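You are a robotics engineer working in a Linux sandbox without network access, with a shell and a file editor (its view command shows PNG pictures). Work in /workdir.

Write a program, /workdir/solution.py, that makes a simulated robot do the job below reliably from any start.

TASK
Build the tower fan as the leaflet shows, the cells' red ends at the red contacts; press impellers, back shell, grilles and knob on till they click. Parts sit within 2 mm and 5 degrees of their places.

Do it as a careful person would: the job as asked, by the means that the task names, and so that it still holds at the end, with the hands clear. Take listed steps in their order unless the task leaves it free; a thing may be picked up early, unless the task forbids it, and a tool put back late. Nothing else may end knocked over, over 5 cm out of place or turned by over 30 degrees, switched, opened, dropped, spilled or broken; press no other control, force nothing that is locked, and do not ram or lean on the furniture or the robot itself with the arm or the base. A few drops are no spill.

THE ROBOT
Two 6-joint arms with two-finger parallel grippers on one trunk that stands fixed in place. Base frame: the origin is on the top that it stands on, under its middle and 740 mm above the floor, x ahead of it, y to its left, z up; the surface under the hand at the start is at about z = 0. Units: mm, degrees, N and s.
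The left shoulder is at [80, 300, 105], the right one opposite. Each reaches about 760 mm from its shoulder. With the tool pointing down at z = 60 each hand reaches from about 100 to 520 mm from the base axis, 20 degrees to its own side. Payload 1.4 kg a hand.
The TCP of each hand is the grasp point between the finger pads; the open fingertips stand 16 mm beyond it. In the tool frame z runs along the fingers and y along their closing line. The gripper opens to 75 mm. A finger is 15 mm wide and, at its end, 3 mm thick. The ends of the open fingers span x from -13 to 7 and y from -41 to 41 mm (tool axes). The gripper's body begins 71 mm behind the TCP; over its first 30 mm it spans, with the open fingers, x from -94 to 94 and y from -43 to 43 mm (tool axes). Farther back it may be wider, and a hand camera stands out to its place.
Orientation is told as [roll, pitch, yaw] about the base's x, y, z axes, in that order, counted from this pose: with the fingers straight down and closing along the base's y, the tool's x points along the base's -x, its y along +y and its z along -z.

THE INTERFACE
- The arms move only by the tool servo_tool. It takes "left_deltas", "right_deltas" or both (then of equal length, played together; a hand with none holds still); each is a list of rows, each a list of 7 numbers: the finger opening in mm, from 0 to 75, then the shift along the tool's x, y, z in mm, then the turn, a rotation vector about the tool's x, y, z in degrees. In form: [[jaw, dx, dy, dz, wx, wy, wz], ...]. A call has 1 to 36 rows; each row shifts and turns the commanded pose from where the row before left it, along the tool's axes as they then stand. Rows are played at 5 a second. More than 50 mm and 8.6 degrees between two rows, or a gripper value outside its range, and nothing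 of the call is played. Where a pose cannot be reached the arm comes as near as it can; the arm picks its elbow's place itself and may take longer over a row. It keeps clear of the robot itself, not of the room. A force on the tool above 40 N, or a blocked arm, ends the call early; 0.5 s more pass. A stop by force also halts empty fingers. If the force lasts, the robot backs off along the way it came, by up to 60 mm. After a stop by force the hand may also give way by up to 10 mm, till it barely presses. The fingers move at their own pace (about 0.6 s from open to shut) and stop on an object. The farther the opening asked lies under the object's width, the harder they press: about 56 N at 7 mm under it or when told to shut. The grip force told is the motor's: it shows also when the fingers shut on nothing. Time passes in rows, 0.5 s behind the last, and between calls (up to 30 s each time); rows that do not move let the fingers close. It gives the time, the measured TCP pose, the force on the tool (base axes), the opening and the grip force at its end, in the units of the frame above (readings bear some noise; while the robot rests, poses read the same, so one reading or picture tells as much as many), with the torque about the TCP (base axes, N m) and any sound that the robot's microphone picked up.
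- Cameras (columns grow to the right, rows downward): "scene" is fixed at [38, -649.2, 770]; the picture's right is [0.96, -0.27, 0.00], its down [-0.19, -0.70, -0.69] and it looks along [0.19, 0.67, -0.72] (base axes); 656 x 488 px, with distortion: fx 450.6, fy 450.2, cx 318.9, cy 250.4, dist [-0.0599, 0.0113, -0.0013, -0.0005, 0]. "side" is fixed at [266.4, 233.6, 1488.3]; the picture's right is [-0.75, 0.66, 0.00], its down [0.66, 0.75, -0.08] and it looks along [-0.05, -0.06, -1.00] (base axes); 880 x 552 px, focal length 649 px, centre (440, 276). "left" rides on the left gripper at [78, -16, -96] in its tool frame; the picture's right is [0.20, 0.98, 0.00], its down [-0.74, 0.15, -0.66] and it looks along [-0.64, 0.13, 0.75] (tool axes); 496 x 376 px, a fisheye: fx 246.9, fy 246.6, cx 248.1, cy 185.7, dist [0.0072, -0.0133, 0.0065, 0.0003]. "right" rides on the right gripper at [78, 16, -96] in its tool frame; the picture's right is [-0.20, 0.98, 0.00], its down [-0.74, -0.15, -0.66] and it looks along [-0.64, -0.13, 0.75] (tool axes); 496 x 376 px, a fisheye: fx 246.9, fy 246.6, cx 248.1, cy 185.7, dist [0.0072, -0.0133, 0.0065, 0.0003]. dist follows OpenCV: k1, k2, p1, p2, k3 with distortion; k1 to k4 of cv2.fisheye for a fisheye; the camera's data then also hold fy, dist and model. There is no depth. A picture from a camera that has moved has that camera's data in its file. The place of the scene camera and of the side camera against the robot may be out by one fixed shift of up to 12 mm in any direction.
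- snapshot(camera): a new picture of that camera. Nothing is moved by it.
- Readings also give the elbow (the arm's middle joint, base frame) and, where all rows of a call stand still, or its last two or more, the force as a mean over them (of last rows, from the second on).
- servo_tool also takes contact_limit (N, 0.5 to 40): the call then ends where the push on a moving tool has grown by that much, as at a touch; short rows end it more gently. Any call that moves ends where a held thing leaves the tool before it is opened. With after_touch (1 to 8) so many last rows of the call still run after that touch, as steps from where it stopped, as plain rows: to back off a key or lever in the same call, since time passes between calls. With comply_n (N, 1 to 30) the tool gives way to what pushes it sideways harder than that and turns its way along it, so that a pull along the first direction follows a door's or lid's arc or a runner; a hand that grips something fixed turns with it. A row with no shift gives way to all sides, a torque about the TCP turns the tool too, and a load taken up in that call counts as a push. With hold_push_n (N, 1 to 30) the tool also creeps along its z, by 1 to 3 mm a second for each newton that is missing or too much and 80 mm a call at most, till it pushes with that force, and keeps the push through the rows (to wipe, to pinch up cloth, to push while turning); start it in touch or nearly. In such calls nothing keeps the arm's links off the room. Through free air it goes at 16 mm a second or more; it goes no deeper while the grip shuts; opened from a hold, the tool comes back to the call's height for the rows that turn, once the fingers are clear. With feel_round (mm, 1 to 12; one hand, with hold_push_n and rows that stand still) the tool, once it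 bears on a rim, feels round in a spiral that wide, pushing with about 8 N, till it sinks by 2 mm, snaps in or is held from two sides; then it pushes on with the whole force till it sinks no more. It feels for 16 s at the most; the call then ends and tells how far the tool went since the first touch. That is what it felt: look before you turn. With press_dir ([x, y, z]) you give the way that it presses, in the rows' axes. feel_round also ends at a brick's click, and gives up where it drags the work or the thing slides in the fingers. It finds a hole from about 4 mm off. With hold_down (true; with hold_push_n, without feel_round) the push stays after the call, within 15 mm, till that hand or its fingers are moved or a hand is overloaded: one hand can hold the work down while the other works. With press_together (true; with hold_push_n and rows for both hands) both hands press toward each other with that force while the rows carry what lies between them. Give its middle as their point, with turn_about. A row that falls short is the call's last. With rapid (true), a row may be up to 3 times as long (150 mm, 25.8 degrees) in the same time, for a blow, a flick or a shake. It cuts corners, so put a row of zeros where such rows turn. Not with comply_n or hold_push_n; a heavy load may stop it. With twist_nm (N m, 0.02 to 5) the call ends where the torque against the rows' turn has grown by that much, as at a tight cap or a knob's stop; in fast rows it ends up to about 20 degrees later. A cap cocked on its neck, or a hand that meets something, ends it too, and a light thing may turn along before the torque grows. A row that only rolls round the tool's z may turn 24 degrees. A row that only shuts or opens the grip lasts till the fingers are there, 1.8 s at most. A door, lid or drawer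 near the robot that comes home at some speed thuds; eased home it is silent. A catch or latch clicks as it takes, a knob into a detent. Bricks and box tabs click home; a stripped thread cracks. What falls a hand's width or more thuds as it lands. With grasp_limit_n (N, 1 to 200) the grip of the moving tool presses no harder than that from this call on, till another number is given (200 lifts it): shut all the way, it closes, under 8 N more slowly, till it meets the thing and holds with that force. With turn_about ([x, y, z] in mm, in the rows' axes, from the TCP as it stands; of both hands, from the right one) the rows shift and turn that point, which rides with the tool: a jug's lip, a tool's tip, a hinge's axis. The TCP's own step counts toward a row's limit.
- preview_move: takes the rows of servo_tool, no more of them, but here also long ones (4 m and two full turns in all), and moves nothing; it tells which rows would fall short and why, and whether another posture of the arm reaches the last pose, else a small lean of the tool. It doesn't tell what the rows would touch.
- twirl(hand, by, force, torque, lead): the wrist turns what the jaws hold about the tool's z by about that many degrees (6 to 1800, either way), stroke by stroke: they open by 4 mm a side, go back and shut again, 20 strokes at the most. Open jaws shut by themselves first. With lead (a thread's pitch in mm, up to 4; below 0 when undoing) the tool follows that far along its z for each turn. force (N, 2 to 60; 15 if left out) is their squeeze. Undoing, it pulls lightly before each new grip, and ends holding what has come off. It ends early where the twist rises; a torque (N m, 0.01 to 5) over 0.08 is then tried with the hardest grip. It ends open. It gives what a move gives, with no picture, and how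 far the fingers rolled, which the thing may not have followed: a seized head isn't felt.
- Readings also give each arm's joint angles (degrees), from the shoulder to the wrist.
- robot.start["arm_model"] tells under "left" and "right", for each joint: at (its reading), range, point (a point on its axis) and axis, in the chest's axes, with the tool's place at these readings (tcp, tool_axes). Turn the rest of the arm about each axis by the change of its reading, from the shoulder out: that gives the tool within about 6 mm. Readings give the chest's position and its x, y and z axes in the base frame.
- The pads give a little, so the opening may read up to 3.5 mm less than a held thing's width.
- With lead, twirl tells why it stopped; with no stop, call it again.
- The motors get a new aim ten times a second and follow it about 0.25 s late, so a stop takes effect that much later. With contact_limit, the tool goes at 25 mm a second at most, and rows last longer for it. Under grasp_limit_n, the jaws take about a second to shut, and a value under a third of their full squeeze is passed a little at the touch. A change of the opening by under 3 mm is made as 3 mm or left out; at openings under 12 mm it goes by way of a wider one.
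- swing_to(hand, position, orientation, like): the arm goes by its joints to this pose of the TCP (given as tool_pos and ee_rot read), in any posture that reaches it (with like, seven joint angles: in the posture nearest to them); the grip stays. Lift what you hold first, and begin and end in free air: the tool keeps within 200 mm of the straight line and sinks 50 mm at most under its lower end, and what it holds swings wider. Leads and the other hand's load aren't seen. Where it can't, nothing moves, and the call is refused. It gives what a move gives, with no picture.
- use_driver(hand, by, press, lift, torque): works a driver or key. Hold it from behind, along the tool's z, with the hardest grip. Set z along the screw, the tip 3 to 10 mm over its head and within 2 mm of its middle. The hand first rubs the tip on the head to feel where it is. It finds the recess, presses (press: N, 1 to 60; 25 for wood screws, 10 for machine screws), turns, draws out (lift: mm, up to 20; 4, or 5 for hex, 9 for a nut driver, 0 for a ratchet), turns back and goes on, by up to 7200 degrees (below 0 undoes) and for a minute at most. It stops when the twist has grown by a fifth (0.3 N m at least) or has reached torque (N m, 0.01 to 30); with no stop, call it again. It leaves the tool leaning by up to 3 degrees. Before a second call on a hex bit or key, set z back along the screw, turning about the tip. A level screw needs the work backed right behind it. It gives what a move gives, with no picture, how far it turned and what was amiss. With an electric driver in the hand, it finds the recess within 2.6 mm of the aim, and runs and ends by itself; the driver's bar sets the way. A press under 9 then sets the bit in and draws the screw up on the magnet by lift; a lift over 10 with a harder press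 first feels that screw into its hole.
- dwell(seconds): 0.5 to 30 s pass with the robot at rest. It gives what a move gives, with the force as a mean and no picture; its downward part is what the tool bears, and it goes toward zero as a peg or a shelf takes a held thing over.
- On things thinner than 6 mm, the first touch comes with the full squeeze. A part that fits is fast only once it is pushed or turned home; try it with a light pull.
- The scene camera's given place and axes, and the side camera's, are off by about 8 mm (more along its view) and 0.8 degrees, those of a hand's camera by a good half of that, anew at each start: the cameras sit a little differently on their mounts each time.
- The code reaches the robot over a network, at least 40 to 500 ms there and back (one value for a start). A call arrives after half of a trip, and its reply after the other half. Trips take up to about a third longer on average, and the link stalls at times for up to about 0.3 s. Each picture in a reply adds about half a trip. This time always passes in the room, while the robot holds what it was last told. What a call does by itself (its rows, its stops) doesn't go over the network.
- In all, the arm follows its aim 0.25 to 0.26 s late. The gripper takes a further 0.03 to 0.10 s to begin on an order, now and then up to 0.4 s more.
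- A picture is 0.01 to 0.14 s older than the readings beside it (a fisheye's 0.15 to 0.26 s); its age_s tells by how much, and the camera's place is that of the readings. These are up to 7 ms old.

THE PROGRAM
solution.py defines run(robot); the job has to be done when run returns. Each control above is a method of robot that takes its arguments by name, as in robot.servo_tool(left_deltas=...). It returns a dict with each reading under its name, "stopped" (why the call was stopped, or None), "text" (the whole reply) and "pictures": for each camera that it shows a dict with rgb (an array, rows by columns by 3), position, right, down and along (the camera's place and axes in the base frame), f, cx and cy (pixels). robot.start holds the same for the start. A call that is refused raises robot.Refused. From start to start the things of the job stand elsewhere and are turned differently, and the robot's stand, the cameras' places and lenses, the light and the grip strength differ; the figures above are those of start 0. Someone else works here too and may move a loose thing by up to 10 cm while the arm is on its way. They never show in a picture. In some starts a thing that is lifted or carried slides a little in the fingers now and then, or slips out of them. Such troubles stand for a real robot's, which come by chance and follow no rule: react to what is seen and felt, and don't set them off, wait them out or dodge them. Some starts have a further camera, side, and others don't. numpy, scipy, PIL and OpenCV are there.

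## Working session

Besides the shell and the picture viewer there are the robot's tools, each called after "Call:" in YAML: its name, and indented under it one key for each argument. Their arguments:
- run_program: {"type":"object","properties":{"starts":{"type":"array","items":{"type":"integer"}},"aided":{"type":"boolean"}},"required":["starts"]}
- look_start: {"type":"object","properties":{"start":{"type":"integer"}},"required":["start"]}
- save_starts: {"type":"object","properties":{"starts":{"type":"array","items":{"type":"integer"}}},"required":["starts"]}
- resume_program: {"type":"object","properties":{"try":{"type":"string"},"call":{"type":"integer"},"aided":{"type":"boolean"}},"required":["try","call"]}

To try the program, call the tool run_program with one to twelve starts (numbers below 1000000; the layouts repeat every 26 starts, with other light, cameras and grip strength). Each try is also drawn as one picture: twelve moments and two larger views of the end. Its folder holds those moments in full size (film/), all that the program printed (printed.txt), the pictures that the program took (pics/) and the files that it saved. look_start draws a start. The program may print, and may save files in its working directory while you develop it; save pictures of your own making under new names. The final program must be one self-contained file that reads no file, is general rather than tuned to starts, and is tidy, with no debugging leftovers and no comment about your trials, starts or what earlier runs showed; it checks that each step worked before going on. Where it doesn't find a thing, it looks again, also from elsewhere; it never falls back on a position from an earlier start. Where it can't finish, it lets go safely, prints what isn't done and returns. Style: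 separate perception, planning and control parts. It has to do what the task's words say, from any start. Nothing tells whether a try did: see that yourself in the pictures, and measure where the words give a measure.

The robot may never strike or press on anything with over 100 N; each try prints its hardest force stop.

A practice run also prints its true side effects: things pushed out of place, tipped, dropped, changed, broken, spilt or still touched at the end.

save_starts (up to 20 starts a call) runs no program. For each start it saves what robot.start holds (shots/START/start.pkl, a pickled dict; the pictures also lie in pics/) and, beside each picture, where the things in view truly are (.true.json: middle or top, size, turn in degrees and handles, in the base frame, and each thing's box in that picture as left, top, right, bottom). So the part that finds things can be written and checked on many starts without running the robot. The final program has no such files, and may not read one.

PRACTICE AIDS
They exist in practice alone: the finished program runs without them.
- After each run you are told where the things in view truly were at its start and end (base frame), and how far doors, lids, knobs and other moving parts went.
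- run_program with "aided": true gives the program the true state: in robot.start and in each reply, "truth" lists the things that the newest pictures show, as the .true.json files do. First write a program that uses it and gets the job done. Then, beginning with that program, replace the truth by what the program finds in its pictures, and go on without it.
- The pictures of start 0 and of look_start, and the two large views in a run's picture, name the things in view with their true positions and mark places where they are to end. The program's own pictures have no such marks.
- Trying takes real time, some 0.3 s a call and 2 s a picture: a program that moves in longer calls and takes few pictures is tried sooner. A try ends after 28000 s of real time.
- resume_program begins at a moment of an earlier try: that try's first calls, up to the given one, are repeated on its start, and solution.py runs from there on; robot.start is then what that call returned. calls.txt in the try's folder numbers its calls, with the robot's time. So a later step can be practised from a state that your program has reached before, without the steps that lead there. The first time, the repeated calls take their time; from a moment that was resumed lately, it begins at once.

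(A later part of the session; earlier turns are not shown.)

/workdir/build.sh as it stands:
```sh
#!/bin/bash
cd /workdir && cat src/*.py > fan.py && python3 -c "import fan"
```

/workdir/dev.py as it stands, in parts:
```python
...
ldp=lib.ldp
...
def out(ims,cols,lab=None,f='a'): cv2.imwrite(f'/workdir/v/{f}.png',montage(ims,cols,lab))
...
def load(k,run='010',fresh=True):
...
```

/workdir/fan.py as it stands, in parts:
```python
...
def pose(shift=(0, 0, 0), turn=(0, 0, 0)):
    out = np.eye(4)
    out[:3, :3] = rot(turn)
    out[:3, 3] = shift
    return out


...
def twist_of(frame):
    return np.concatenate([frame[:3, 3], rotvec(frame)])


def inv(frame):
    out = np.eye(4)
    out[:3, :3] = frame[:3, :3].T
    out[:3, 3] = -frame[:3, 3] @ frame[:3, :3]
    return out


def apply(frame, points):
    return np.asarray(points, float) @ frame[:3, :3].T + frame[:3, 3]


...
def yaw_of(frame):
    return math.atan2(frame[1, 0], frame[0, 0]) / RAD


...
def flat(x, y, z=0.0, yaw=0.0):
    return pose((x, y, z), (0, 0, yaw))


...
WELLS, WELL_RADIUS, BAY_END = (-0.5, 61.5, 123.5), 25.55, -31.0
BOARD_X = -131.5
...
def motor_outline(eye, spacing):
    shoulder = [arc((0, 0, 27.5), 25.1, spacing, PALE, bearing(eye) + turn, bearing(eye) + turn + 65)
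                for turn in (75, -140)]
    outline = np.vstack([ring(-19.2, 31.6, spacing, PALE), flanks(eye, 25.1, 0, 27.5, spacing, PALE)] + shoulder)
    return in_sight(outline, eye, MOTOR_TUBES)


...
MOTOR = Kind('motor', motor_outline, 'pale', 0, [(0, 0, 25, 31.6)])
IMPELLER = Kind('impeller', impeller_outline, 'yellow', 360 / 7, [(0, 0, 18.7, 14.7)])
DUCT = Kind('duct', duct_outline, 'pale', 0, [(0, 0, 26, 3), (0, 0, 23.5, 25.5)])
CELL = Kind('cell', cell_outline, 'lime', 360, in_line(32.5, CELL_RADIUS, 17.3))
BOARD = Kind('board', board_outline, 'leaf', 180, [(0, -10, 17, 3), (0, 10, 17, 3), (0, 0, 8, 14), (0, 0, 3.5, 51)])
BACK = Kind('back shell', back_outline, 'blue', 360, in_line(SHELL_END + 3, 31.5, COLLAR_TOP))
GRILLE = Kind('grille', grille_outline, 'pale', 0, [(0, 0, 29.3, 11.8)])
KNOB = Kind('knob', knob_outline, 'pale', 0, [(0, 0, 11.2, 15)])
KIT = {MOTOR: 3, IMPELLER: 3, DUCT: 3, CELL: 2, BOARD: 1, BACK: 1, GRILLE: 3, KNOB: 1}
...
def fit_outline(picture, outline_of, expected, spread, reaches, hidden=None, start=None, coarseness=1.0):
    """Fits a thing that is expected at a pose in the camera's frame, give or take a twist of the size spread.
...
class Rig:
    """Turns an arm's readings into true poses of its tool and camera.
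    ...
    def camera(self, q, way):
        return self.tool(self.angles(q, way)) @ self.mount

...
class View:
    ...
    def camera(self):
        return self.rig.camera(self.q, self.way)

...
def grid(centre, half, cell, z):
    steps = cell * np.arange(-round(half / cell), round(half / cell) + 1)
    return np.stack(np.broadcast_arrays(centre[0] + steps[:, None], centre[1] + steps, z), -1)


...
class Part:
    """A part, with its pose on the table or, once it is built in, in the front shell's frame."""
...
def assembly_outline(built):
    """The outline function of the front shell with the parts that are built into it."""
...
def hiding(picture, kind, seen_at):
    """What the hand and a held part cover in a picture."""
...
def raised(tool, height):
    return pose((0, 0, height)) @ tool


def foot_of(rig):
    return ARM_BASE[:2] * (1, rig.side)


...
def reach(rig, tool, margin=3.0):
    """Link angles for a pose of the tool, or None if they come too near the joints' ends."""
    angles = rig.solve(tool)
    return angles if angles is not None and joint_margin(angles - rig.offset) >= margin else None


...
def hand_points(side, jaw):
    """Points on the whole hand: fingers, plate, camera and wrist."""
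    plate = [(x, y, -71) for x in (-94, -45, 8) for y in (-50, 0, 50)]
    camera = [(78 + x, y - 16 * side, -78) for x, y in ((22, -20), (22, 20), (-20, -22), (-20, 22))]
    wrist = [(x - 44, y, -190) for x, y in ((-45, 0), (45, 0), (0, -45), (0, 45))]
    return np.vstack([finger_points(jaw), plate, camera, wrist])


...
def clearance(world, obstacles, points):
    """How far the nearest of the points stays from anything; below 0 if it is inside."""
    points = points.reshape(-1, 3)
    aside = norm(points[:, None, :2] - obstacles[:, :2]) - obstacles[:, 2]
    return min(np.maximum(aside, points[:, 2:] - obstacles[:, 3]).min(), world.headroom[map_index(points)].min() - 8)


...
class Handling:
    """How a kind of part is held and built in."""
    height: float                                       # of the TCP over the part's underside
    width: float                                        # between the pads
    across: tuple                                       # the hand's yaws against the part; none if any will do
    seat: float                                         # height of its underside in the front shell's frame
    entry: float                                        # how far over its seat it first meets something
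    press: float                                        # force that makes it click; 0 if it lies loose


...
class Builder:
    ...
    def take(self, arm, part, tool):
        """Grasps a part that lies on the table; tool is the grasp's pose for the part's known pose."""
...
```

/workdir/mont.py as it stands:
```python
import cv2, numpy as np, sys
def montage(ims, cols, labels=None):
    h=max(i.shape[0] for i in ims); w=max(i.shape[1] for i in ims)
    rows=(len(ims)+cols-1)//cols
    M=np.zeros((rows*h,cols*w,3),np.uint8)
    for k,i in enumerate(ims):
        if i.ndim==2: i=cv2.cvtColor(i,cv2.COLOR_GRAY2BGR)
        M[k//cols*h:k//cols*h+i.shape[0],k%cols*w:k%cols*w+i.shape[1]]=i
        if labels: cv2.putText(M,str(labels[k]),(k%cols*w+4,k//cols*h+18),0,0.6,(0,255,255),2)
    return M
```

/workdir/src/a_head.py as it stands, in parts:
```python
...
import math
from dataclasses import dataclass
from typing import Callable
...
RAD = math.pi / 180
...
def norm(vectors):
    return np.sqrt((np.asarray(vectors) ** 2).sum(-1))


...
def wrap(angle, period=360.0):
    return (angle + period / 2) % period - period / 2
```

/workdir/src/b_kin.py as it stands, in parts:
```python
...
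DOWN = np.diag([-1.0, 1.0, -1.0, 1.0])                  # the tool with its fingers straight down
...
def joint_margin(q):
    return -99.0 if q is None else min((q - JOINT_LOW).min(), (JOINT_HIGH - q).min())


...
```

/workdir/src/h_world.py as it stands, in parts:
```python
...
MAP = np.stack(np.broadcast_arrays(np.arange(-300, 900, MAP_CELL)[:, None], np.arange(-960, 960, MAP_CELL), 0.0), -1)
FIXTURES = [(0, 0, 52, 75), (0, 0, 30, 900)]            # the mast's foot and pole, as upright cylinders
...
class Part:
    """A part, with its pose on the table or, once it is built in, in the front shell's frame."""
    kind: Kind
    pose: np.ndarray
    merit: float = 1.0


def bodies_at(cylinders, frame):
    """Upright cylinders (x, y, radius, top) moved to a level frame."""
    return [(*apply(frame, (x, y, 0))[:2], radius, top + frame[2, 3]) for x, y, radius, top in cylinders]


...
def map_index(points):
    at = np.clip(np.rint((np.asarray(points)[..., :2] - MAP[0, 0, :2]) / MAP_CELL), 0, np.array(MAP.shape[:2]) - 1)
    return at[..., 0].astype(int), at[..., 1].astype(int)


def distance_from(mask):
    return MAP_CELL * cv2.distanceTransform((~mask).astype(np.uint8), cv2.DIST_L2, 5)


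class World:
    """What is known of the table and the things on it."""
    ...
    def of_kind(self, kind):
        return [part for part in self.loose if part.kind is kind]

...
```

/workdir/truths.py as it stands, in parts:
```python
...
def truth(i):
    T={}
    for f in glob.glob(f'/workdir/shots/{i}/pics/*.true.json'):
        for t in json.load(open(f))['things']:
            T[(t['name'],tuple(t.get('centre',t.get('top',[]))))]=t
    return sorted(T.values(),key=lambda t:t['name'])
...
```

View /workdir/v/a.png

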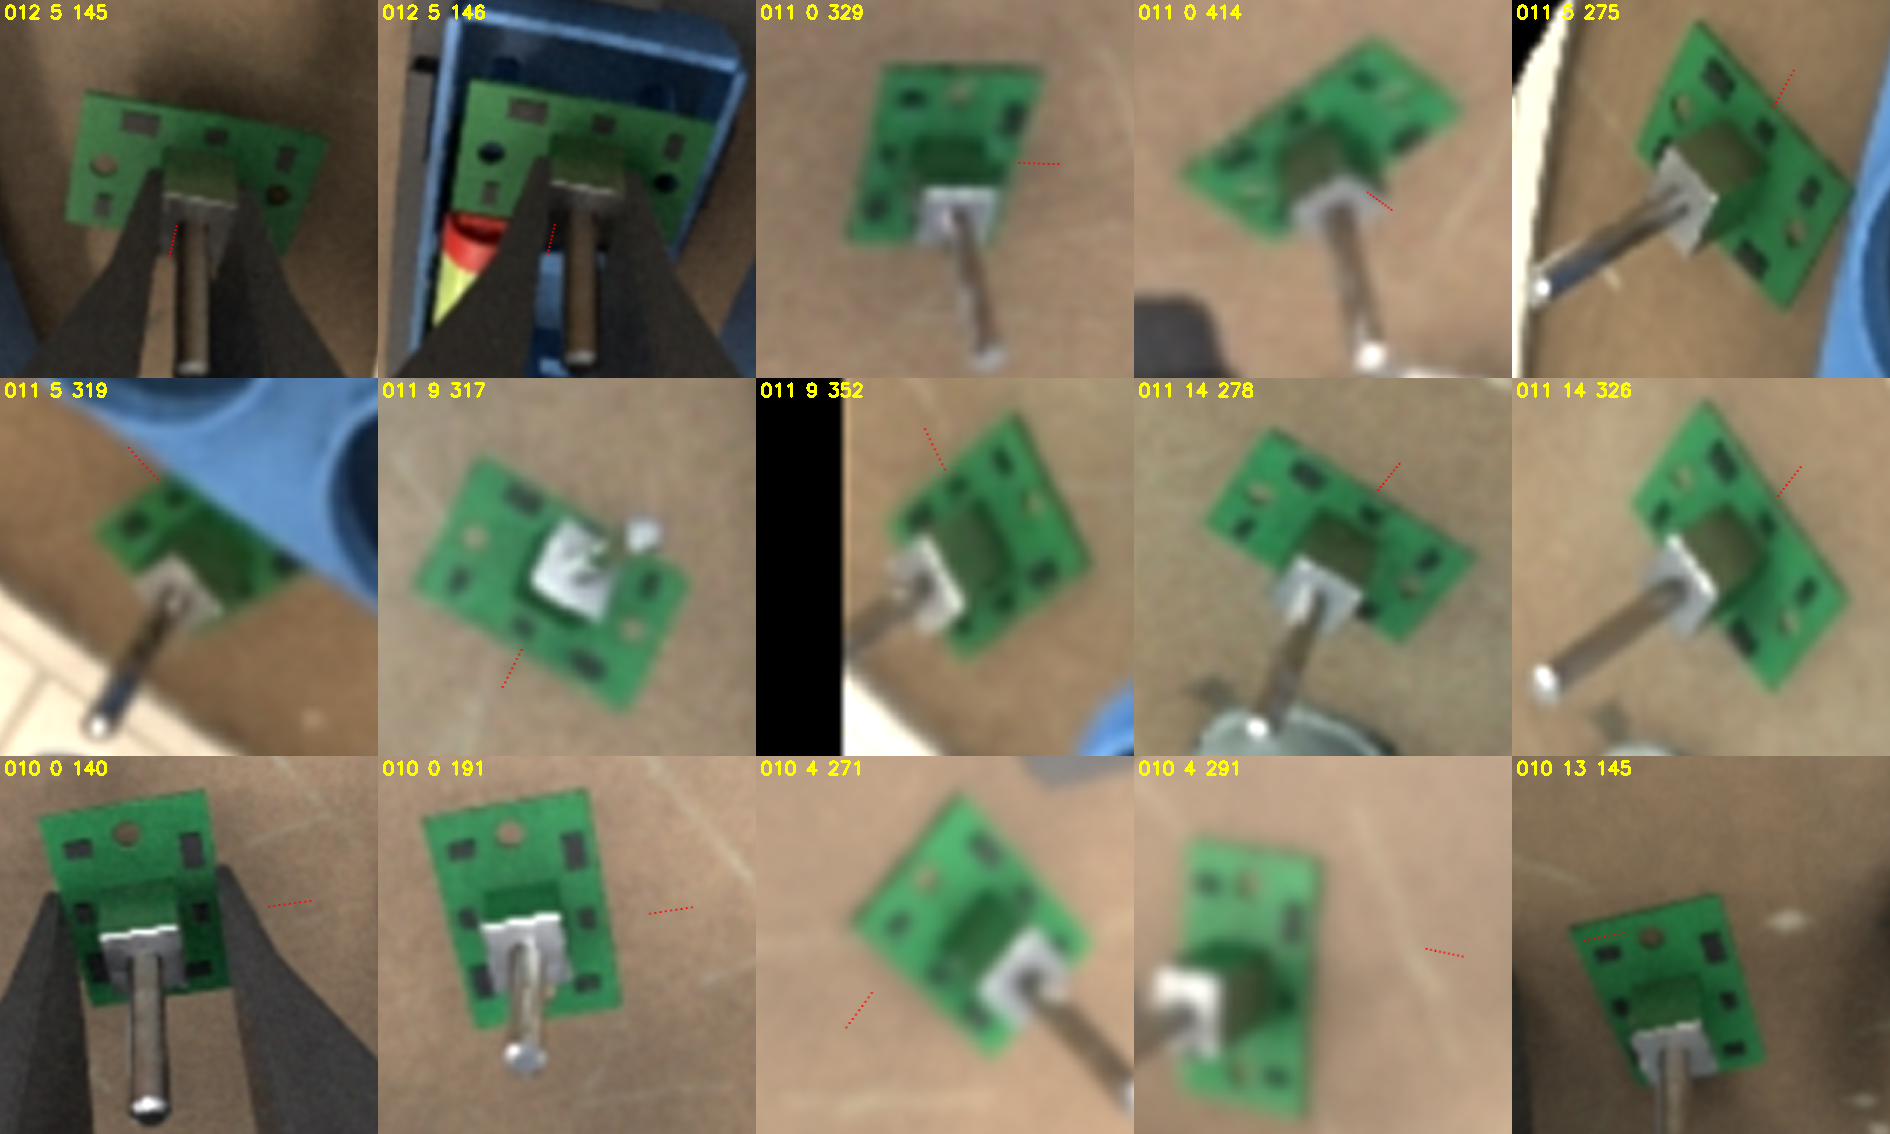

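```bash
cd /workdir; ls shots/3 shots/3/pics; python3 - <<'E'
import json,glob
for f in sorted(glob.glob('/workdir/shots/3/pics/*.true.json')):
    d=json.load(open(f)); T=d if isinstance(d,list) else d.get('things',d)
    print(f,len(T)); 
    if 'scene' in f:
        for t in T: print('  ',t['name'],t['centre'],t['yaw'],t['foot_top_z'])
    else: print([t['name'][:12] for t in T])
E
cat truths.py | head -30; cat runs/012_start0/printed.txt | head -20
```

```text
shots/3:
pics
start.pkl

shots/3/pics:
000_left.json
000_left.png
000_left.true.json
000_right.json
000_right.png
000_right.true.json
000_scene.json
000_scene.png
000_scene.true.json
000_side.json
000_side.png
000_side.true.json
/workdir/shots/3/pics/000_left.true.json 16
['tower fan mo', 'air duct', 'tower fan mo', 'air duct', 'tower fan mo', 'air duct', 'red-tipped c', 'red-tipped c', 'control boar', 'impeller', 'impeller', 'impeller', 'tower fan ba', 'speed knob', 'inlet grille', 'inlet grille']
/workdir/shots/3/pics/000_right.true.json 16
['tower fan mo', 'air duct', 'tower fan mo', 'air duct', 'tower fan mo', 'air duct', 'red-tipped c', 'red-tipped c', 'control boar', 'impeller', 'impeller', 'impeller', 'tower fan ba', 'speed knob', 'inlet grille', 'inlet grille']
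/workdir/shots/3/pics/000_scene.true.json 16
   tower fan motor [48.0, 150.0, 20.0] 131.0 [0.0, 39.0]
   air duct [185.0, -264.0, 13.0] 166.0 [0.0, 26.0]
   tower fan motor [299.0, 629.0, 20.0] 114.0 [0.0, 39.0]
   air duct [168.0, 109.0, 13.0] 104.0 [0.0, 26.0]
   tower fan motor [196.0, 311.0, 20.0] -153.0 [0.0, 39.0]
   air duct [352.0, -317.0, 13.0] 76.0 [0.0, 26.0]
   red-tipped cell [345.0, 325.0, 9.0] -173.0 [0.0, 17.0]
   red-tipped cell [413.0, 447.0, 9.0] 69.0 [0.0, 17.0]
   control board [448.0, -192.0, 26.0] -139.0 [0.0, 51.0]
   impeller [478.0, 191.0, 7.0] 178.0 [0.0, 15.0]
   impeller [546.0, 420.0, 7.0] 83.0 [0.0, 15.0]
   impeller [331.0, 525.0, 7.0] -122.0 [0.0, 15.0]
   tower fan back shell [394.0, 112.0, 21.0] -83.0 [0.0, 43.0]
   speed knob [265.0, -206.0, 8.0] 86.0 [0.0, 15.0]
   inlet grille [355.0, -120.0, 6.0] -64.0 [0.0, 12.0]
   inlet grille [160.0, -174.0, 6.0] -57.0 [0.0, 12.0]
/workdir/shots/3/pics/000_side.true.json 16
['tower fan mo', 'air duct', 'tower fan mo', 'air duct', 'tower fan mo', 'air duct', 'red-tipped c', 'red-tipped c', 'control boar', 'impeller', 'impeller', 'impeller', 'tower fan ba', 'speed knob', 'inlet grille', 'inlet grille']
import json,glob
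def truth(i):
    T={}
    for f in glob.glob(f'/workdir/shots/{i}/pics/*.true.json'):
        for t in json.load(open(f))['things']:
            T[(t['name'],tuple(t.get('centre',t.get('top',[]))))]=t
    return sorted(T.values(),key=lambda t:t['name'])
if __name__=='__main__':
    for i in range(26):
        print('---',i)
        last=None
        for t in truth(i):
            if t['name']!=last: print(('\n' if last else '')+t['name'],t['size'],end=': ')
            last=t['name']
            ex={k:v for k,v in t.items() if k not in('name','centre','size','yaw','tilt','foot_top_z','box')}
            print(tuple(int(x) for x in t['centre']),int(t['yaw']),t['tilt'] or '',ex or '',end='; ')
        print()
```

```bash
cd /workdir; export OMP_NUM_THREADS=1; cat > t.py <<'E'
from dev import *
K={k.name:k for k in KIT}
for k in (0,5,9):
    rigs,V,D=load(k,'012',False); L=D['log']; shell=D['shell']; B=[Part(K[n],p) for n,p in D['built']]; j=0
    for i in range(1,len(V)):
        if L[i]['load'] is None and L[i-1]['load'] is not None and L[i]['n']-L[i-1]['n']==3 and j<len(B) and L[i-1]['load'][0]==B[j].kind.name and abs(L[i]['jaw']-L[i-1]['jaw'])<14:
            v=V[i]; p=B[j]; prev=B[:j]; j+=1
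            if p.kind is GRILLE: prev=[q for q in prev if q.kind is not GRILLE]
            cam=inv(v.camera)
            hid=hiding(v.picture,p.kind,cam@shell@p.pose) if p.kind is not BACK else v.picture.hidden
            fa=fit_outline(v.picture,assembly_outline(prev),cam@shell,(2,2,1,.4,.4,.5),(6,4,3,2,2),hid)
            S=fa.seen_at if p.kind is not BACK else cam@shell
            ol=p.kind.outline
            if p.kind is MOTOR: ol=lambda e,s:(lambda o:o[o[:,2]>17])(motor_outline(e,s))
            fp=fit_outline(v.picture,ol,S@p.pose,(2,2,4,3,3,8),(8,6,4,3,2,2))
            print(k,L[i]['n'],p.kind.name[:6],p.pose[:3,3],'asm %.2f %.2f'%(fa.support,fa.shown),twist_of(inv(shell)@v.camera@S),'part %.2f %.2f'%(fp.support,fp.shown),twist_of(flat(*-p.pose[:3,3])@inv(S)@fp.seen_at@flat(0,0,0,-yaw_of(p.pose)))[:5])
E
python3 t.py
```

```text
0 71 motor [ -0.5   0.  -16.5] asm 0.98 0.61 [-0.49 -1.13  0.49 -0.05 -0.05 -0.01] part 0.98 1.00 [-0.54 -0.22  1.37  0.02  0.46]
0 100 motor [ 61.5   0.  -16.5] asm 0.97 0.46 [-0.4  -1.04  0.81  0.18 -0.05 -0.16] part 0.97 1.00 [-0.46 -0.61  1.27 -0.5   0.51]
0 129 motor [123.5   0.  -16.5] asm 0.99 0.22 [-0.27 -1.43  0.64  0.47 -0.07  0.27] part 1.00 1.00 [ 0.02 -0.32  1.68 -0.28  0.01]
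0 174 impell [-0.5  0.  13. ] asm 0.93 0.60 [-0.36 -0.9   0.71  0.1  -0.22 -0.08] part 0.96 1.00 [ 0.57  0.15  3.53 -0.52  0.15]
0 205 impell [61.5  0.  13. ] asm 0.97 0.42 [ 1.38 -1.67  0.61  0.06 -0.24 -0.11] part 0.98 1.00 [ 0.04  0.13  3.24 -0.69 -0.15]
0 257 impell [123.5   0.   13. ] asm 0.90 0.21 [ 1.09 -1.9  -0.19 -0.07  0.14 -0.07] part 0.95 1.00 [-0.21  0.08  3.87  0.72  0.66]
0 296 duct [-0.5  0.  11. ] asm 0.91 0.60 [ 0.15 -0.72  1.16 -0.22 -0.56  0.13] part 0.80 1.00 [-0.33 -0.73  0.57  0.11  0.61]
0 322 duct [61.5  0.  11. ] asm 0.88 0.55 [ 0.61  0.44  1.07  0.41  0.03 -0.15] part 0.90 1.00 [ 0.68  0.13 -0.04 -0.55 -0.14]
0 352 duct [123.5   0.   11. ] asm 0.86 0.88 [-1.55 -1.28  1.1   0.21  0.25  0.12] part 0.81 1.00 [0.59 0.38 0.51 0.34 0.27]
0 392 cell [-73.5 -15.5  -5.3] asm 0.91 0.59 [ 0.75 -0.78  1.53 -0.04 -0.39  0.1 ] part 0.52 1.00 [-3.22 -0.2   8.85  0.08  1.98]
0 428 back s [0. 0. 0.] asm 0.35 0.82 [ 0.  0. -0.  0.  0.  0.] part 0.59 0.78 [-1.69  1.55  4.51  1.13  0.06]
0 473 grille [61.5  0.  37.4] asm 0.95 0.56 [ 2.14  0.28  3.42 -0.34  0.41  0.02] part 0.98 1.00 [ 0.32 -0.02  0.88 -0.74  0.47]
0 514 grille [123.5   0.   37.4] asm 0.72 0.67 [-2.1   1.23  2.55 -0.    0.39  0.38] part 0.97 1.00 [ 3.22 -0.4   1.94 -1.19  0.07]
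5 77 motor [ -0.5   0.  -16.5] asm 0.98 0.63 [-0.23 -0.72 -0.04 -0.08  0.03 -0.07] part 0.98 1.00 [-0.87 -0.21  1.66  0.    0.41]
5 113 motor [ 61.5   0.  -16.5] asm 0.98 0.48 [-0.26 -0.69  0.32  0.07  0.    0.1 ] part 0.99 1.00 [-0.4   0.19  1.16  0.2   0.02]
5 151 motor [123.5   0.  -16.5] asm 0.93 0.25 [ 0.04 -1.62  0.47 -0.25 -0.04 -0.29] part 1.00 1.00 [-0.17 -0.45  1.24  0.18 -0.14]
5 201 impell [-0.5  0.  13. ] asm 0.91 0.61 [ 0.33 -1.73  0.36 -0.1  -0.15 -0.42] part 0.98 1.00 [ 0.45 -0.32  3.01  0.01  0.22]
5 243 impell [61.5  0.  13. ] asm 0.98 0.45 [-0.71 -1.65  0.51  0.28 -0.06 -0.02] part 0.99 1.00 [0.57 0.09 2.83 0.01 0.14]
5 281 impell [123.5   0.   13. ] asm 0.96 0.29 [ 0.2  -3.   -0.08  0.36  0.09 -0.31] part 0.98 1.00 [-0.3  -0.03  3.51  0.04  0.24]
5 305 duct [-0.5  0.  11. ] asm 0.95 0.61 [-0.72 -1.2   0.69  0.02 -0.37 -0.38] part 0.88 1.00 [0.36 0.18 0.38 0.27 0.6 ]
5 346 duct [61.5  0.  11. ] asm 0.85 0.51 [-0.29 -1.06  0.58 -0.13  0.18 -0.42] part 0.79 1.00 [-0.09  0.49  0.09  0.37 -0.36]
5 375 duct [123.5   0.   11. ] asm 0.89 0.82 [-2.28 -0.43  1.02 -0.22 -0.11 -0.23] part 0.74 1.00 [ 0.37  0.33 -0.03  1.25  0.23]
5 401 cell [-73.5 -15.5  -5.3] asm 0.94 0.38 [-1.25 -0.37 -0.13 -0.15  0.51 -0.26] part 0.84 1.00 [ 1.7   0.72  3.85 -0.24  1.45]
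5 436 board [-131.5    0.    -3. ] asm 0.95 0.31 [-0.98  0.18  1.08 -0.   -0.23 -0.34] part 0.86 1.00 [-0.54 -0.59  0.73 -0.89 -1.15]
5 469 back s [0. 0. 0.] asm 0.42 0.83 [ 0.  0. -0.  0.  0.  0.] part 0.92 0.81 [ 1.02 -0.33  1.23 -0.13 -0.08]
5 509 grille [-0.5  0.  37.4] asm 0.95 0.61 [ 2.57 -1.07  0.35 -0.05 -0.04  0.07] part 0.92 1.00 [-1.13 -0.16  1.78  0.02 -0.04]
5 534 grille [61.5  0.  37.4] asm 0.66 0.53 [-0.24 -0.99  1.72  0.01  0.04  0.07] part 0.96 1.00 [ 0.65  0.47  1.77  0.1  -0.27]
5 562 grille [123.5   0.   37.4] asm 0.62 0.70 [-1.78 -1.61  0.34  0.04 -0.44  0.17] part 0.98 1.00 [ 2.78  0.25  0.98 -0.34 -0.33]
9 74 motor [ -0.5   0.  -16.5] asm 0.99 0.62 [-1.09  0.18  0.31 -0.1   0.11  0.  ] part 0.98 1.00 [-0.63 -0.06  1.45  0.32  0.11]
9 101 motor [ 61.5   0.  -16.5] asm 0.96 0.46 [-0.28  0.11  0.77  0.07  0.18 -0.21] part 0.98 1.00 [-0.27 -0.09  1.38  0.06  0.48]
9 146 impell [61.5  0.  13. ] asm 0.96 0.46 [-0.98 -0.12  0.36 -0.12  0.06 -0.15] part 0.94 1.00 [0.3  0.4  4.01 0.64 0.23]
9 179 duct [-0.5  0.  11. ] asm 0.85 0.49 [ 0.04 -0.62 -0.02 -0.25 -0.24  0.  ] part 0.84 1.00 [ 0.66 -0.47  0.46  0.25 -0.19]
9 219 duct [61.5  0.  11. ] asm 0.83 0.82 [-0.25 -0.96 -0.07  0.36  0.06 -0.  ] part 0.79 1.00 [0.22 0.88 0.54 0.66 0.31]
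9 266 duct [123.5   0.   11. ] asm 0.80 0.71 [-0.2  -0.04  0.67  0.13 -0.    0.03] part 0.20 1.00 [-3.58  1.36 -5.85  2.84  0.37]
9 309 back s [0. 0. 0.] asm 0.32 0.84 [ 0. -0.  0.  0.  0.  0.] part 0.94 0.80 [-0.4  -0.22  1.36 -0.13  0.08]
9 348 grille [-0.5  0.  37.4] asm 0.95 0.60 [ 1.24 -0.32  0.37 -0.06  0.12  0.04] part 0.93 1.00 [-1.31 -0.13  1.95  0.25  0.1 ]
9 392 grille [61.5  0.  37.4] asm 0.82 0.49 [-0.23 -0.96  0.38  0.05 -0.52  0.24] part 0.93 1.00 [ 0.62 -0.26  1.53 -0.06  1.01]
9 418 grille [123.5   0.   37.4] asm 0.60 0.64 [-3.02 -0.63  0.54  0.   -0.27  0.32] part 0.96 1.00 [ 2.9  -0.4   1.17 -0.25 -0.4 ]
```

```bash
cd /workdir; export OMP_NUM_THREADS=1; cat > t.py <<'E'
from dev import *
from truths import truth
R={}
for k in range(26):
    st=ldp(f'shots/{k}/start.pkl'); T=truth(k); b=[t for t in T if 'back' in t['name']][0]
    p=st['pictures']['scene']; im=p['rgb'].astype(float); lg=np.log(im+8)
    m=(lg[...,2]-lg[...,0]>.45).astype(np.uint8)
    v,u=np.nonzero(m); K=np.array([[p['f'],0,p['cx']],[0,p.get('fy',p['f']),p['cy']],[0,0,1]])
    n=cv2.undistortPoints(np.stack([u,v],1).astype(np.float64)[:,None],K,np.array(p.get('dist',[0]*5),float))[:,0]
    ray=np.c_[n,np.ones(len(n))]@np.array([p['right'],p['down'],p['along']]); o=np.array(p['position'])
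    P=o+ray*((22-o[2])/ray[:,2:]); B=flat(*b['centre'][:2],0,b['yaw'])
    d=P[:,:2]-b['centre'][:2]; s=(d[:,0]<-55)&(d[:,0]>-190)&(abs(d[:,1])<230)
    Q=P[s,:2]; c=(np.percentile(Q,2,0)+np.percentile(Q,98,0))/2
    Lb=apply(inv(B),P); sb=(abs(Lb[:,1])<45)&(abs(Lb[:,0])<190); Qb=P[sb,:2]; cb=(np.percentile(Qb,2,0)+np.percentile(Qb,98,0))/2
    print(k,b['centre'][:2],b['yaw'],'shell',c.round(),np.ptp(np.percentile(Q,[2,98],0),axis=0).round(),'back seen',(cb-b['centre'][:2]).round())
    R[k]=c
pickle.dump(R,open('shells.pkl','wb'))
for k in (0,5,9): print(k,twist_of(ldp(f'runs/012_start{k}/log.pkl')['shell']))
E
python3 t.py
```

```text
0 [383.0, 138.0] -89.0 shell [278. 142.] [ 63. 228.] back seen [-1. 90.]
1 [345.0, -4.0] 94.0 shell [228. -27.] [119. 270.] back seen [-5. 26.]
2 [434.0, 83.0] -91.0 shell [290. 115.] [ 63. 296.] back seen [10. 10.]
3 [394.0, 112.0] -83.0 shell [278. 116.] [ 72. 297.] back seen [-0. 13.]
4 [377.0, 18.0] -88.0 shell [277.  90.] [ 62. 137.] back seen [-4.  3.]
5 [383.0, 126.0] -88.0 shell [298. 124.] [ 58. 310.] back seen [-2. 30.]
6 [381.0, -154.0] -93.0 shell [ 282. -193.] [ 66. 303.] back seen [2. 3.]
7 [417.0, -212.0] -70.0 shell [ 295. -144.] [122. 304.] back seen [ 1. 18.]
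8 [384.0, -15.0] -88.0 shell [300.  34.] [ 55. 303.] back seen [-4. 63.]
9 [415.0, 148.0] -77.0 shell [304. 130.] [104. 311.] back seen [-3. 10.]
10 [403.0, 161.0] -94.0 shell [287. 182.] [117. 308.] back seen [-15. -13.]
11 [385.0, -199.0] -89.0 shell [ 263. -186.] [ 63. 299.] back seen [-9.  6.]
12 [387.0, -95.0] -92.0 shell [ 279. -157.] [ 65. 126.] back seen [ -3. -30.]
13 [390.0, 99.0] -89.0 shell [298. 114.] [ 62. 300.] back seen [16.  0.]
14 [414.0, 41.0] 111.0 shell [297.  28.] [118. 261.] back seen [-29.  65.]
15 [412.0, 54.0] 92.0 shell [262.  33.] [ 65. 239.] back seen [-12.  -7.]
16 [282.0, 196.0] -94.0 shell [182. 196.] [ 68. 291.] back seen [ 4. -6.]
17 [392.0, 22.0] -83.0 shell [282.   5.] [103. 299.] back seen [-12.  33.]
18 [377.0, 192.0] -86.0 shell [270. 259.] [ 65. 218.] back seen [-14.  31.]
19 [377.0, 16.0] -93.0 shell [295.  85.] [ 51. 176.] back seen [ 24. 112.]
20 [390.0, 10.0] -90.0 shell [277.  -5.] [112. 307.] back seen [-11. -11.]
21 [378.0, 201.0] -89.0 shell [270. 220.] [ 64. 300.] back seen [-6. 16.]
22 [385.0, 183.0] -88.0 shell [278. 205.] [102. 301.] back seen [-12.   7.]
23 [424.0, -58.0] -78.0 shell [293. -92.] [ 60. 307.] back seen [11.  2.]
24 [392.0, 140.0] -87.0 shell [303. 112.] [ 61. 289.] back seen [17.  5.]
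25 [385.0, 116.0] -87.0 shell [291. 161.] [ 63. 224.] back seen [12. 41.]
0 [280.63 109.82  25.     0.     0.   -90.06]
5 [280.29 109.1   25.     0.     0.   -90.13]
9 [280.08 109.8   25.     0.     0.   -90.11]
```

```bash
cd /workdir; export OMP_NUM_THREADS=1; cp -r src old/src_012; cat > src/l_grasp.py <<'E'
# ======================================================= planning: grasps and seats

@dataclass(frozen=True)
class Handling:
    """How a kind of part is held and built in."""
    height: float                                       # of the fingertips over the part's underside
    width: float                                        # that the gripper reads when it holds the part
    across: tuple                                       # the hand's yaws against the part; none if any will do
    seat: float                                         # height of its underside in the front shell's frame
    entry: float                                        # how far over its seat it first meets something
    clicks: bool


HANDLING = {
    MOTOR: Handling(20, 48.7, (), -15.1, 15.1, False),
    IMPELLER: Handling(5, 33.5, (), 16.4, 7, True),
    DUCT: Handling(10.5, 47.5, (), 11.3, 17, False),
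    CELL: Handling(5.8, 16.4, (0, 180), -3.9, 12.5, False),
    BOARD: Handling(7.5, 12.8, (0, 90, 180, 270), -2.3, 12, False),
    BACK: Handling(17, 59.6, (0, 180), 0.8, 48, True),
    GRILLE: Handling(4.3, 56.6, (), 40, 4, True),
    KNOB: Handling(5, 20.5, (), 40, 9, True),
}
SEATS = {MOTOR: [(x, 0) for x in WELLS], IMPELLER: [(x, 0) for x in WELLS], DUCT: [(x, 0) for x in WELLS],
         CELL: [(-73.5, -15.5), (-73.5, 15.5)], BOARD: [(BOARD_X, 0)], BACK: [(0, 0)],
         GRILLE: [(x, 0) for x in WELLS], KNOB: [(BOARD_X, 0)]}
FINGERTIP = np.array([-1.5, 0, 15.2])
HOVER = 55.0                                            # the hand looks at a part from this far over its grasp
APPROACH = 26.0                                         # and comes straight down to it from this far


@dataclass(frozen=True)
class Grasp:
    """A way for an arm to hold a part: the hand's yaw against it, and the fingers' lean away from the camera."""
    ease: float
    rig: Rig
    yaw: float
    lean: float

    def tool(self, kind, frame):
        """The tool's pose on a part that lies at a level frame."""
        height = HANDLING[kind].height + 4 * math.sin(self.lean * RAD)
        return frame @ flat(0, 0, height, self.yaw) @ DOWN @ pose(turn=(0, -self.lean, 0)) @ pose(-FINGERTIP)


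@dataclass(frozen=True)
class Plan:
    """To take a part and bring it to a frame: its seat or, on the way there, a place on the table."""
    ease: float
    part: Part
    take: Grasp
    put: Grasp
    frame: np.ndarray
    seated: bool


def opening(kind):
    return min(75.0, HANDLING[kind].width + 23)


def grasps_at(world, rig, kind, frame, obstacles, jaw, rise):
    """The ways for an arm to hold a part at a frame among obstacles, and to come straight down to it by rise."""
    found, points = [], hand_points(rig.side, jaw)
    for yaw in HANDLING[kind].across or range(0, 360, 15):
        for lean in (0, 8, 16, 24):
            tool = Grasp(0, rig, yaw, lean).tool(kind, frame)
            ends = [reach(rig, raised(tool, height)) for height in (0, rise)]
            if ends[0] is None or ends[1] is None:
                continue
            room = clearance(world, obstacles, np.vstack([apply(raised(tool, height), points) for height in (0, rise)]))
            margin = min(joint_margin(angles - rig.offset) for angles in ends)
            if room > -2:
                found.append(Grasp(min(room, 15) + 0.5 * min(margin, 12) - 0.3 * lean - 0.02 * abs(ends[0][5]),
                                   rig, yaw, lean))
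    return found


def table_grasps(world, rig, part, frame):
    """The ways to take a part from a frame on the table, or to put it there."""
    grasps = grasps_at(world, rig, part.kind, frame, world.obstacles(part), opening(part.kind), APPROACH)
    return [grasp for grasp in grasps if not any(
        barred.rig is rig and abs(wrap(barred.yaw - grasp.yaw)) < 25 for barred in part.barred if frame is part.pose)]


def seat_grasps(world, rig, kind, seat):
    """The ways to hold a part while it is built in. The fingers have most room at the shell's sides."""
    handling = HANDLING[kind]
    grasps = grasps_at(world, rig, kind, world.shell @ seat, np.array(FIXTURES), handling.width, handling.entry + 6)
    return [replace(grasp, ease=grasp.ease - 0.06 * abs(wrap(grasp.yaw, 180))) for grasp in grasps
            if abs(wrap(grasp.yaw, 180)) <= (30 if kind is GRILLE else 90)]


def best_of(plans):
    return max(filter(None, plans), key=lambda plan: plan.ease, default=None)


def pair_up(part, takes, puts, frame, seated):
    """The best plan from a way to take a part and a way to put it that hold it alike, or None."""
    period = part.kind.period if HANDLING[part.kind].across else 15
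    return best_of(Plan(take.ease + put.ease, part, take, put, frame, seated) for take in takes for put in puts
                   if take.rig is put.rig and take.lean == put.lean and wrap(take.yaw - put.yaw, period) == 0)


def free_places(world, part):
    """Level frames on the bare table where a part would have room."""
    obstacles, bare = world.obstacles(part), distance_from(~world.table)
    frames = []
    for yaw in range(0, round(part.kind.period), 15) if HANDLING[part.kind].across else [0]:
        spots = MAP[::2, ::2][(bare[::2, ::2] > 24) & (norm(MAP[::2, ::2] - (280, 0, 0)) < 420)]
        bodies = np.array(bodies_at(part.kind.bodies, flat(0, 0, 0, yaw)))
        middles = spots[:, None, :2] + bodies[:, :2]
        gaps = (norm(middles[:, :, None] - obstacles[:, :2]) - obstacles[:, 2]).min(2) - bodies[:, 2]
        edges = bare[map_index(middles)] - bodies[:, 2]
        rooms = np.minimum(gaps.min(1), edges.min(1) + 12)
        frames += [(min(room, 35), flat(*spot, yaw)) for spot, room in zip(spots, rooms) if room > 16]
    return frames


def plan_detour(world, rigs, part, takes, seat, puts):
    """A plan to put a part down at a place from where an arm can build it in, or None."""
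    def promise(place):
        room, frame = place
        away = {rig: norm(frame[:2, 3] - foot_of(rig)) for rig in rigs}
        first, second = (min(away[grasp.rig] for grasp in grasps) for grasps in (takes[:1] + takes[-1:], puts[:1] + puts[-1:]))
        return room - 0.25 * max(0, first - 400) - 0.25 * max(0, second - 350) - 0.2 * max(0, 200 - min(first, second))

    tried, plans = [], []
    for _, frame in sorted(free_places(world, part), key=promise, reverse=True):
        if any(norm(frame[:2, 3] - other[:2, 3]) + abs(wrap(yaw_of(frame) - yaw_of(other))) < 40 for other in tried):
            continue
        tried.append(frame)
        there = [grasp for rig in rigs for grasp in table_grasps(world, rig, part, frame)]
        first, second = pair_up(part, takes, there, frame, False), pair_up(part, there, puts, seat, True)
        if first and second:
            plans.append(replace(first, ease=first.ease + second.ease))
        if len(plans) >= 5 or len(tried) >= 150:
            break
    return best_of(plans)


def plan_next(world, rigs, kind, seats):
    """A plan that brings a loose part of a kind nearer to one of the seats, or None.

    The parts are shared out among the seats so that as few as can be need a detour.
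    """
    parts = world.of_kind(kind)
    takes = [[grasp for rig in rigs for grasp in table_grasps(world, rig, part, part.pose)] for part in parts]
    puts = [[grasp for rig in rigs for grasp in seat_grasps(world, rig, kind, seat)] for seat in seats]
    direct = {(p, s): pair_up(parts[p], takes[p], puts[s], seats[s], True)
              for p in range(len(parts)) for s in range(len(seats))}
    shares = [[direct[p, s] for s, p in enumerate(order) if p < len(parts) and direct[p, s]]
              for order in itertools.permutations(range(max(len(parts), len(seats))), len(seats))]
    share = max(shares, key=lambda plans: sum(20 + plan.ease for plan in plans))
    if share:
        return share[0]
    return best_of(plan_detour(world, rigs, part, ways, seats[0], puts[0])
                   for part, ways in zip(parts, takes) if ways and puts[0])


E
sed -i 's/from dataclasses import dataclass/from dataclasses import dataclass, field, replace/' src/a_head.py
sed -i 's/^JOINT_LOW = .*/JOINT_LOW = np.array([-148.0, -88, 36, -88, 2, -118])   # the elbow is kept from stretching out/' src/b_kin.py
python3 - <<'E'
import re
s=open('/workdir/src/h_world.py').read()
s=s.replace("    merit: float = 1.0\n","    merit: float = 1.0\n    barred: list = field(default_factory=list)          # grasps that did not work where it lies\n")
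open('/workdir/src/h_world.py','w').write(s)
E
./build.sh; cat > plantest.py <<'E'
from dev import *
from truths import truth
SH=ldp('shells.pkl')
def world_for(k):
    W=World(); c=SH[k]; T=truth(k)
    b=[t for t in T if 'back' in t['name']][0]
    y={0:110,4:0,8:0,19:0,25:110,12:-110,18:190,1:0}.get(k,c[1])
    W.shell=flat(min(280,b['centre'][0]-98),y,25,-90)
    for t in T:
        kind=[q for q in KIT if q.name in t['name']][0]
        W.loose.append(Part(kind,flat(*t['centre'][:2],t['foot_top_z'][0],t['yaw'])))
    B=flat(*b['centre'][:2],0,b['yaw'])
    leaf=apply(inv(W.shell@flat(0,250)),MAP); tall=(abs(leaf[...,0])<150)&(abs(leaf[...,1])<45)
    W.headroom=distance_from(tall)
    nest=apply(inv(W.shell),MAP)
    W.table=~tall&~((abs(nest[...,0])<195)&(abs(nest[...,1])<38))
    return W
if __name__=='__main__':
  for k in map(int,sys.argv[1:]) if sys.argv[1:] else range(26):
    W=world_for(k); rigs=[Rig(s,np.array([.5,25,75,81,89.3,.7])) for s in (1,-1)]; o=[]; t0=time.time()
    for kind in KIT:
        seats=[flat(x,y,HANDLING[kind].seat) for x,y in SEATS[kind]]
        while seats and W.of_kind(kind):
            p=plan_next(W,rigs,kind,seats)
            if not p: o.append(f'**{kind.name[:3]} NONE {[q.pose[:2,3].round() for q in W.of_kind(kind)]}**'); break
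            s=f"{kind.name[:3]}{'LR'[p.take.rig.side<0]}{p.ease:.0f}"+(f"/{p.take.lean}" if p.take.lean else '')
            if p.seated:
                W.loose.remove(p.part); W.built.append(Part(kind,p.frame)); seats=[q for q in seats if q is not p.frame]
                if p.ease<25 or p.take.lean>8: o.append(s)
            else: o.append('['+s+f"{p.part.pose[:2,3].astype(int)}>{p.frame[:2,3].astype(int)}]"); p.part.pose=p.frame.copy()
    print(k,'%.0fs'%(time.time()-t0),*o,flush=True)
E
python3 plantest.py $(seq 0 12) > o1.txt & python3 plantest.py $(seq 13 25) > o2.txt; wait; cat o1.txt o2.txt
```

```text
0 8s **imp NONE [array([457., 245.])]** celL30/16 [boaR80[ 468 -158]>[-92  64]] [knoR83[ 396 -222]>[-124   16]]
1 8s [bacL79[345  -4]>[-124   96]] knoR32/16
2 6s **imp NONE [array([618., 383.])]** **bac NONE [array([434.,  83.])]** [knoR81[ 508 -176]>[-124   16]]
3 8s **imp NONE [array([478., 191.])]** [boaR80[ 448 -192]>[-92  64]] knoL25/24
4 7s **imp NONE [array([467.,  83.])]** boaR31/16 knoR30/16
5 7s **boa NONE [array([465.,  97.])]**
6 8s motL25/24 [motL81[486 211]>[116  32]] **cel NONE [array([561.,  87.])]** **kno NONE [array([ 450., -112.])]**
7 7s motL32/16 [motL81[469 173]>[-124    0]] impL30/16 **cel NONE [array([587.,  72.])]** griR26/24
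8 6s celL31/16 **boa NONE [array([462.,  42.])]** knoR29/16
9 9s impL20/24 ducR32/16 [boaR60/8[464 -55]>[-124   48]] [knoR82[ 290 -210]>[-124   16]]
10 7s impL27/24 celL21/24 knoL22/24
11 5s motL26/24 impL25/24 celL27/24
12 4s motL26/24 impL27/24 impR26/24 **kno NONE [array([471., -56.])]**
13 8s [knoR83[ 302 -207]>[-124   16]]
14 12s motL32/16 ducR26/24 [boaR79[ 381 -170]>[-124 -112]] [bacL55/24[414  41]>[-108 -160]] knoR27/24
15 10s **imp NONE [array([632., 257.])]** [bacL73/8[412  54]>[ -76 -128]] knoR26/24
16 7s **duc NONE [array([367.,  66.])]**
17 7s boaR31/16 knoR28/16
18 6s impL21/8 impL28/16 boaL22/24 **gri NONE [array([607., -63.])]** knoL26/24
19 7s **boa NONE [array([ 471., -105.])]**
20 9s **mot NONE [array([465.,  19.])]** [celL78[422 409]>[-44 128]] boaR32/16 knoR31/16
21 6s **kno NONE [array([478., 202.])]**
22 7s **mot NONE [array([601., 495.])]** celL18/24 [boaR81[ 314 -180]>[-124   48]]
23 8s impL27/24 impR26/24 [celL66/24[525 141]>[-44 128]] bacR25 griR30/16
24 5s **imp NONE [array([472., 235.])]** [boaR80[ 450 -117]>[-92  64]] knoL30/16
25 4s **boa NONE [array([468., 139.])]** [knoR83[ 375 -274]>[-124   16]]
```

```bash
cd /workdir; cat > t.py <<'E'
from dev import *
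ims=[];lab=[]
for k in (2,3,6,7,15,16,18,20,22,25,12,19):
    st=ldp(f'shots/{k}/start.pkl'); p=st['pictures'].get('side')
    if p is None: print('no side',k); p=st['pictures']['scene']; ims.append(cv2.resize(p['rgb'][:,:,::-1],(620,460))); lab.append(str(k)); continue
    g=grid((300,0),800,2,0)[150:-130][::-1,::-1]
    c=(g-p['position'])@np.array([p['right'],p['down'],p['along']]).T
    u=(c[...,:2]/c[...,2:]*p['f']+(p['cx'],p['cy'])).astype(np.float32)
    ims.append(cv2.resize(cv2.remap(p['rgb'][:,:,::-1].copy(),u,None,cv2.INTER_CUBIC),(620,403))); ims[-1]=cv2.copyMakeBorder(ims[-1],0,57,0,0,0); lab.append(str(k))
out(ims,3,lab)
E
python3 t.py
```

```text
(no output)
```

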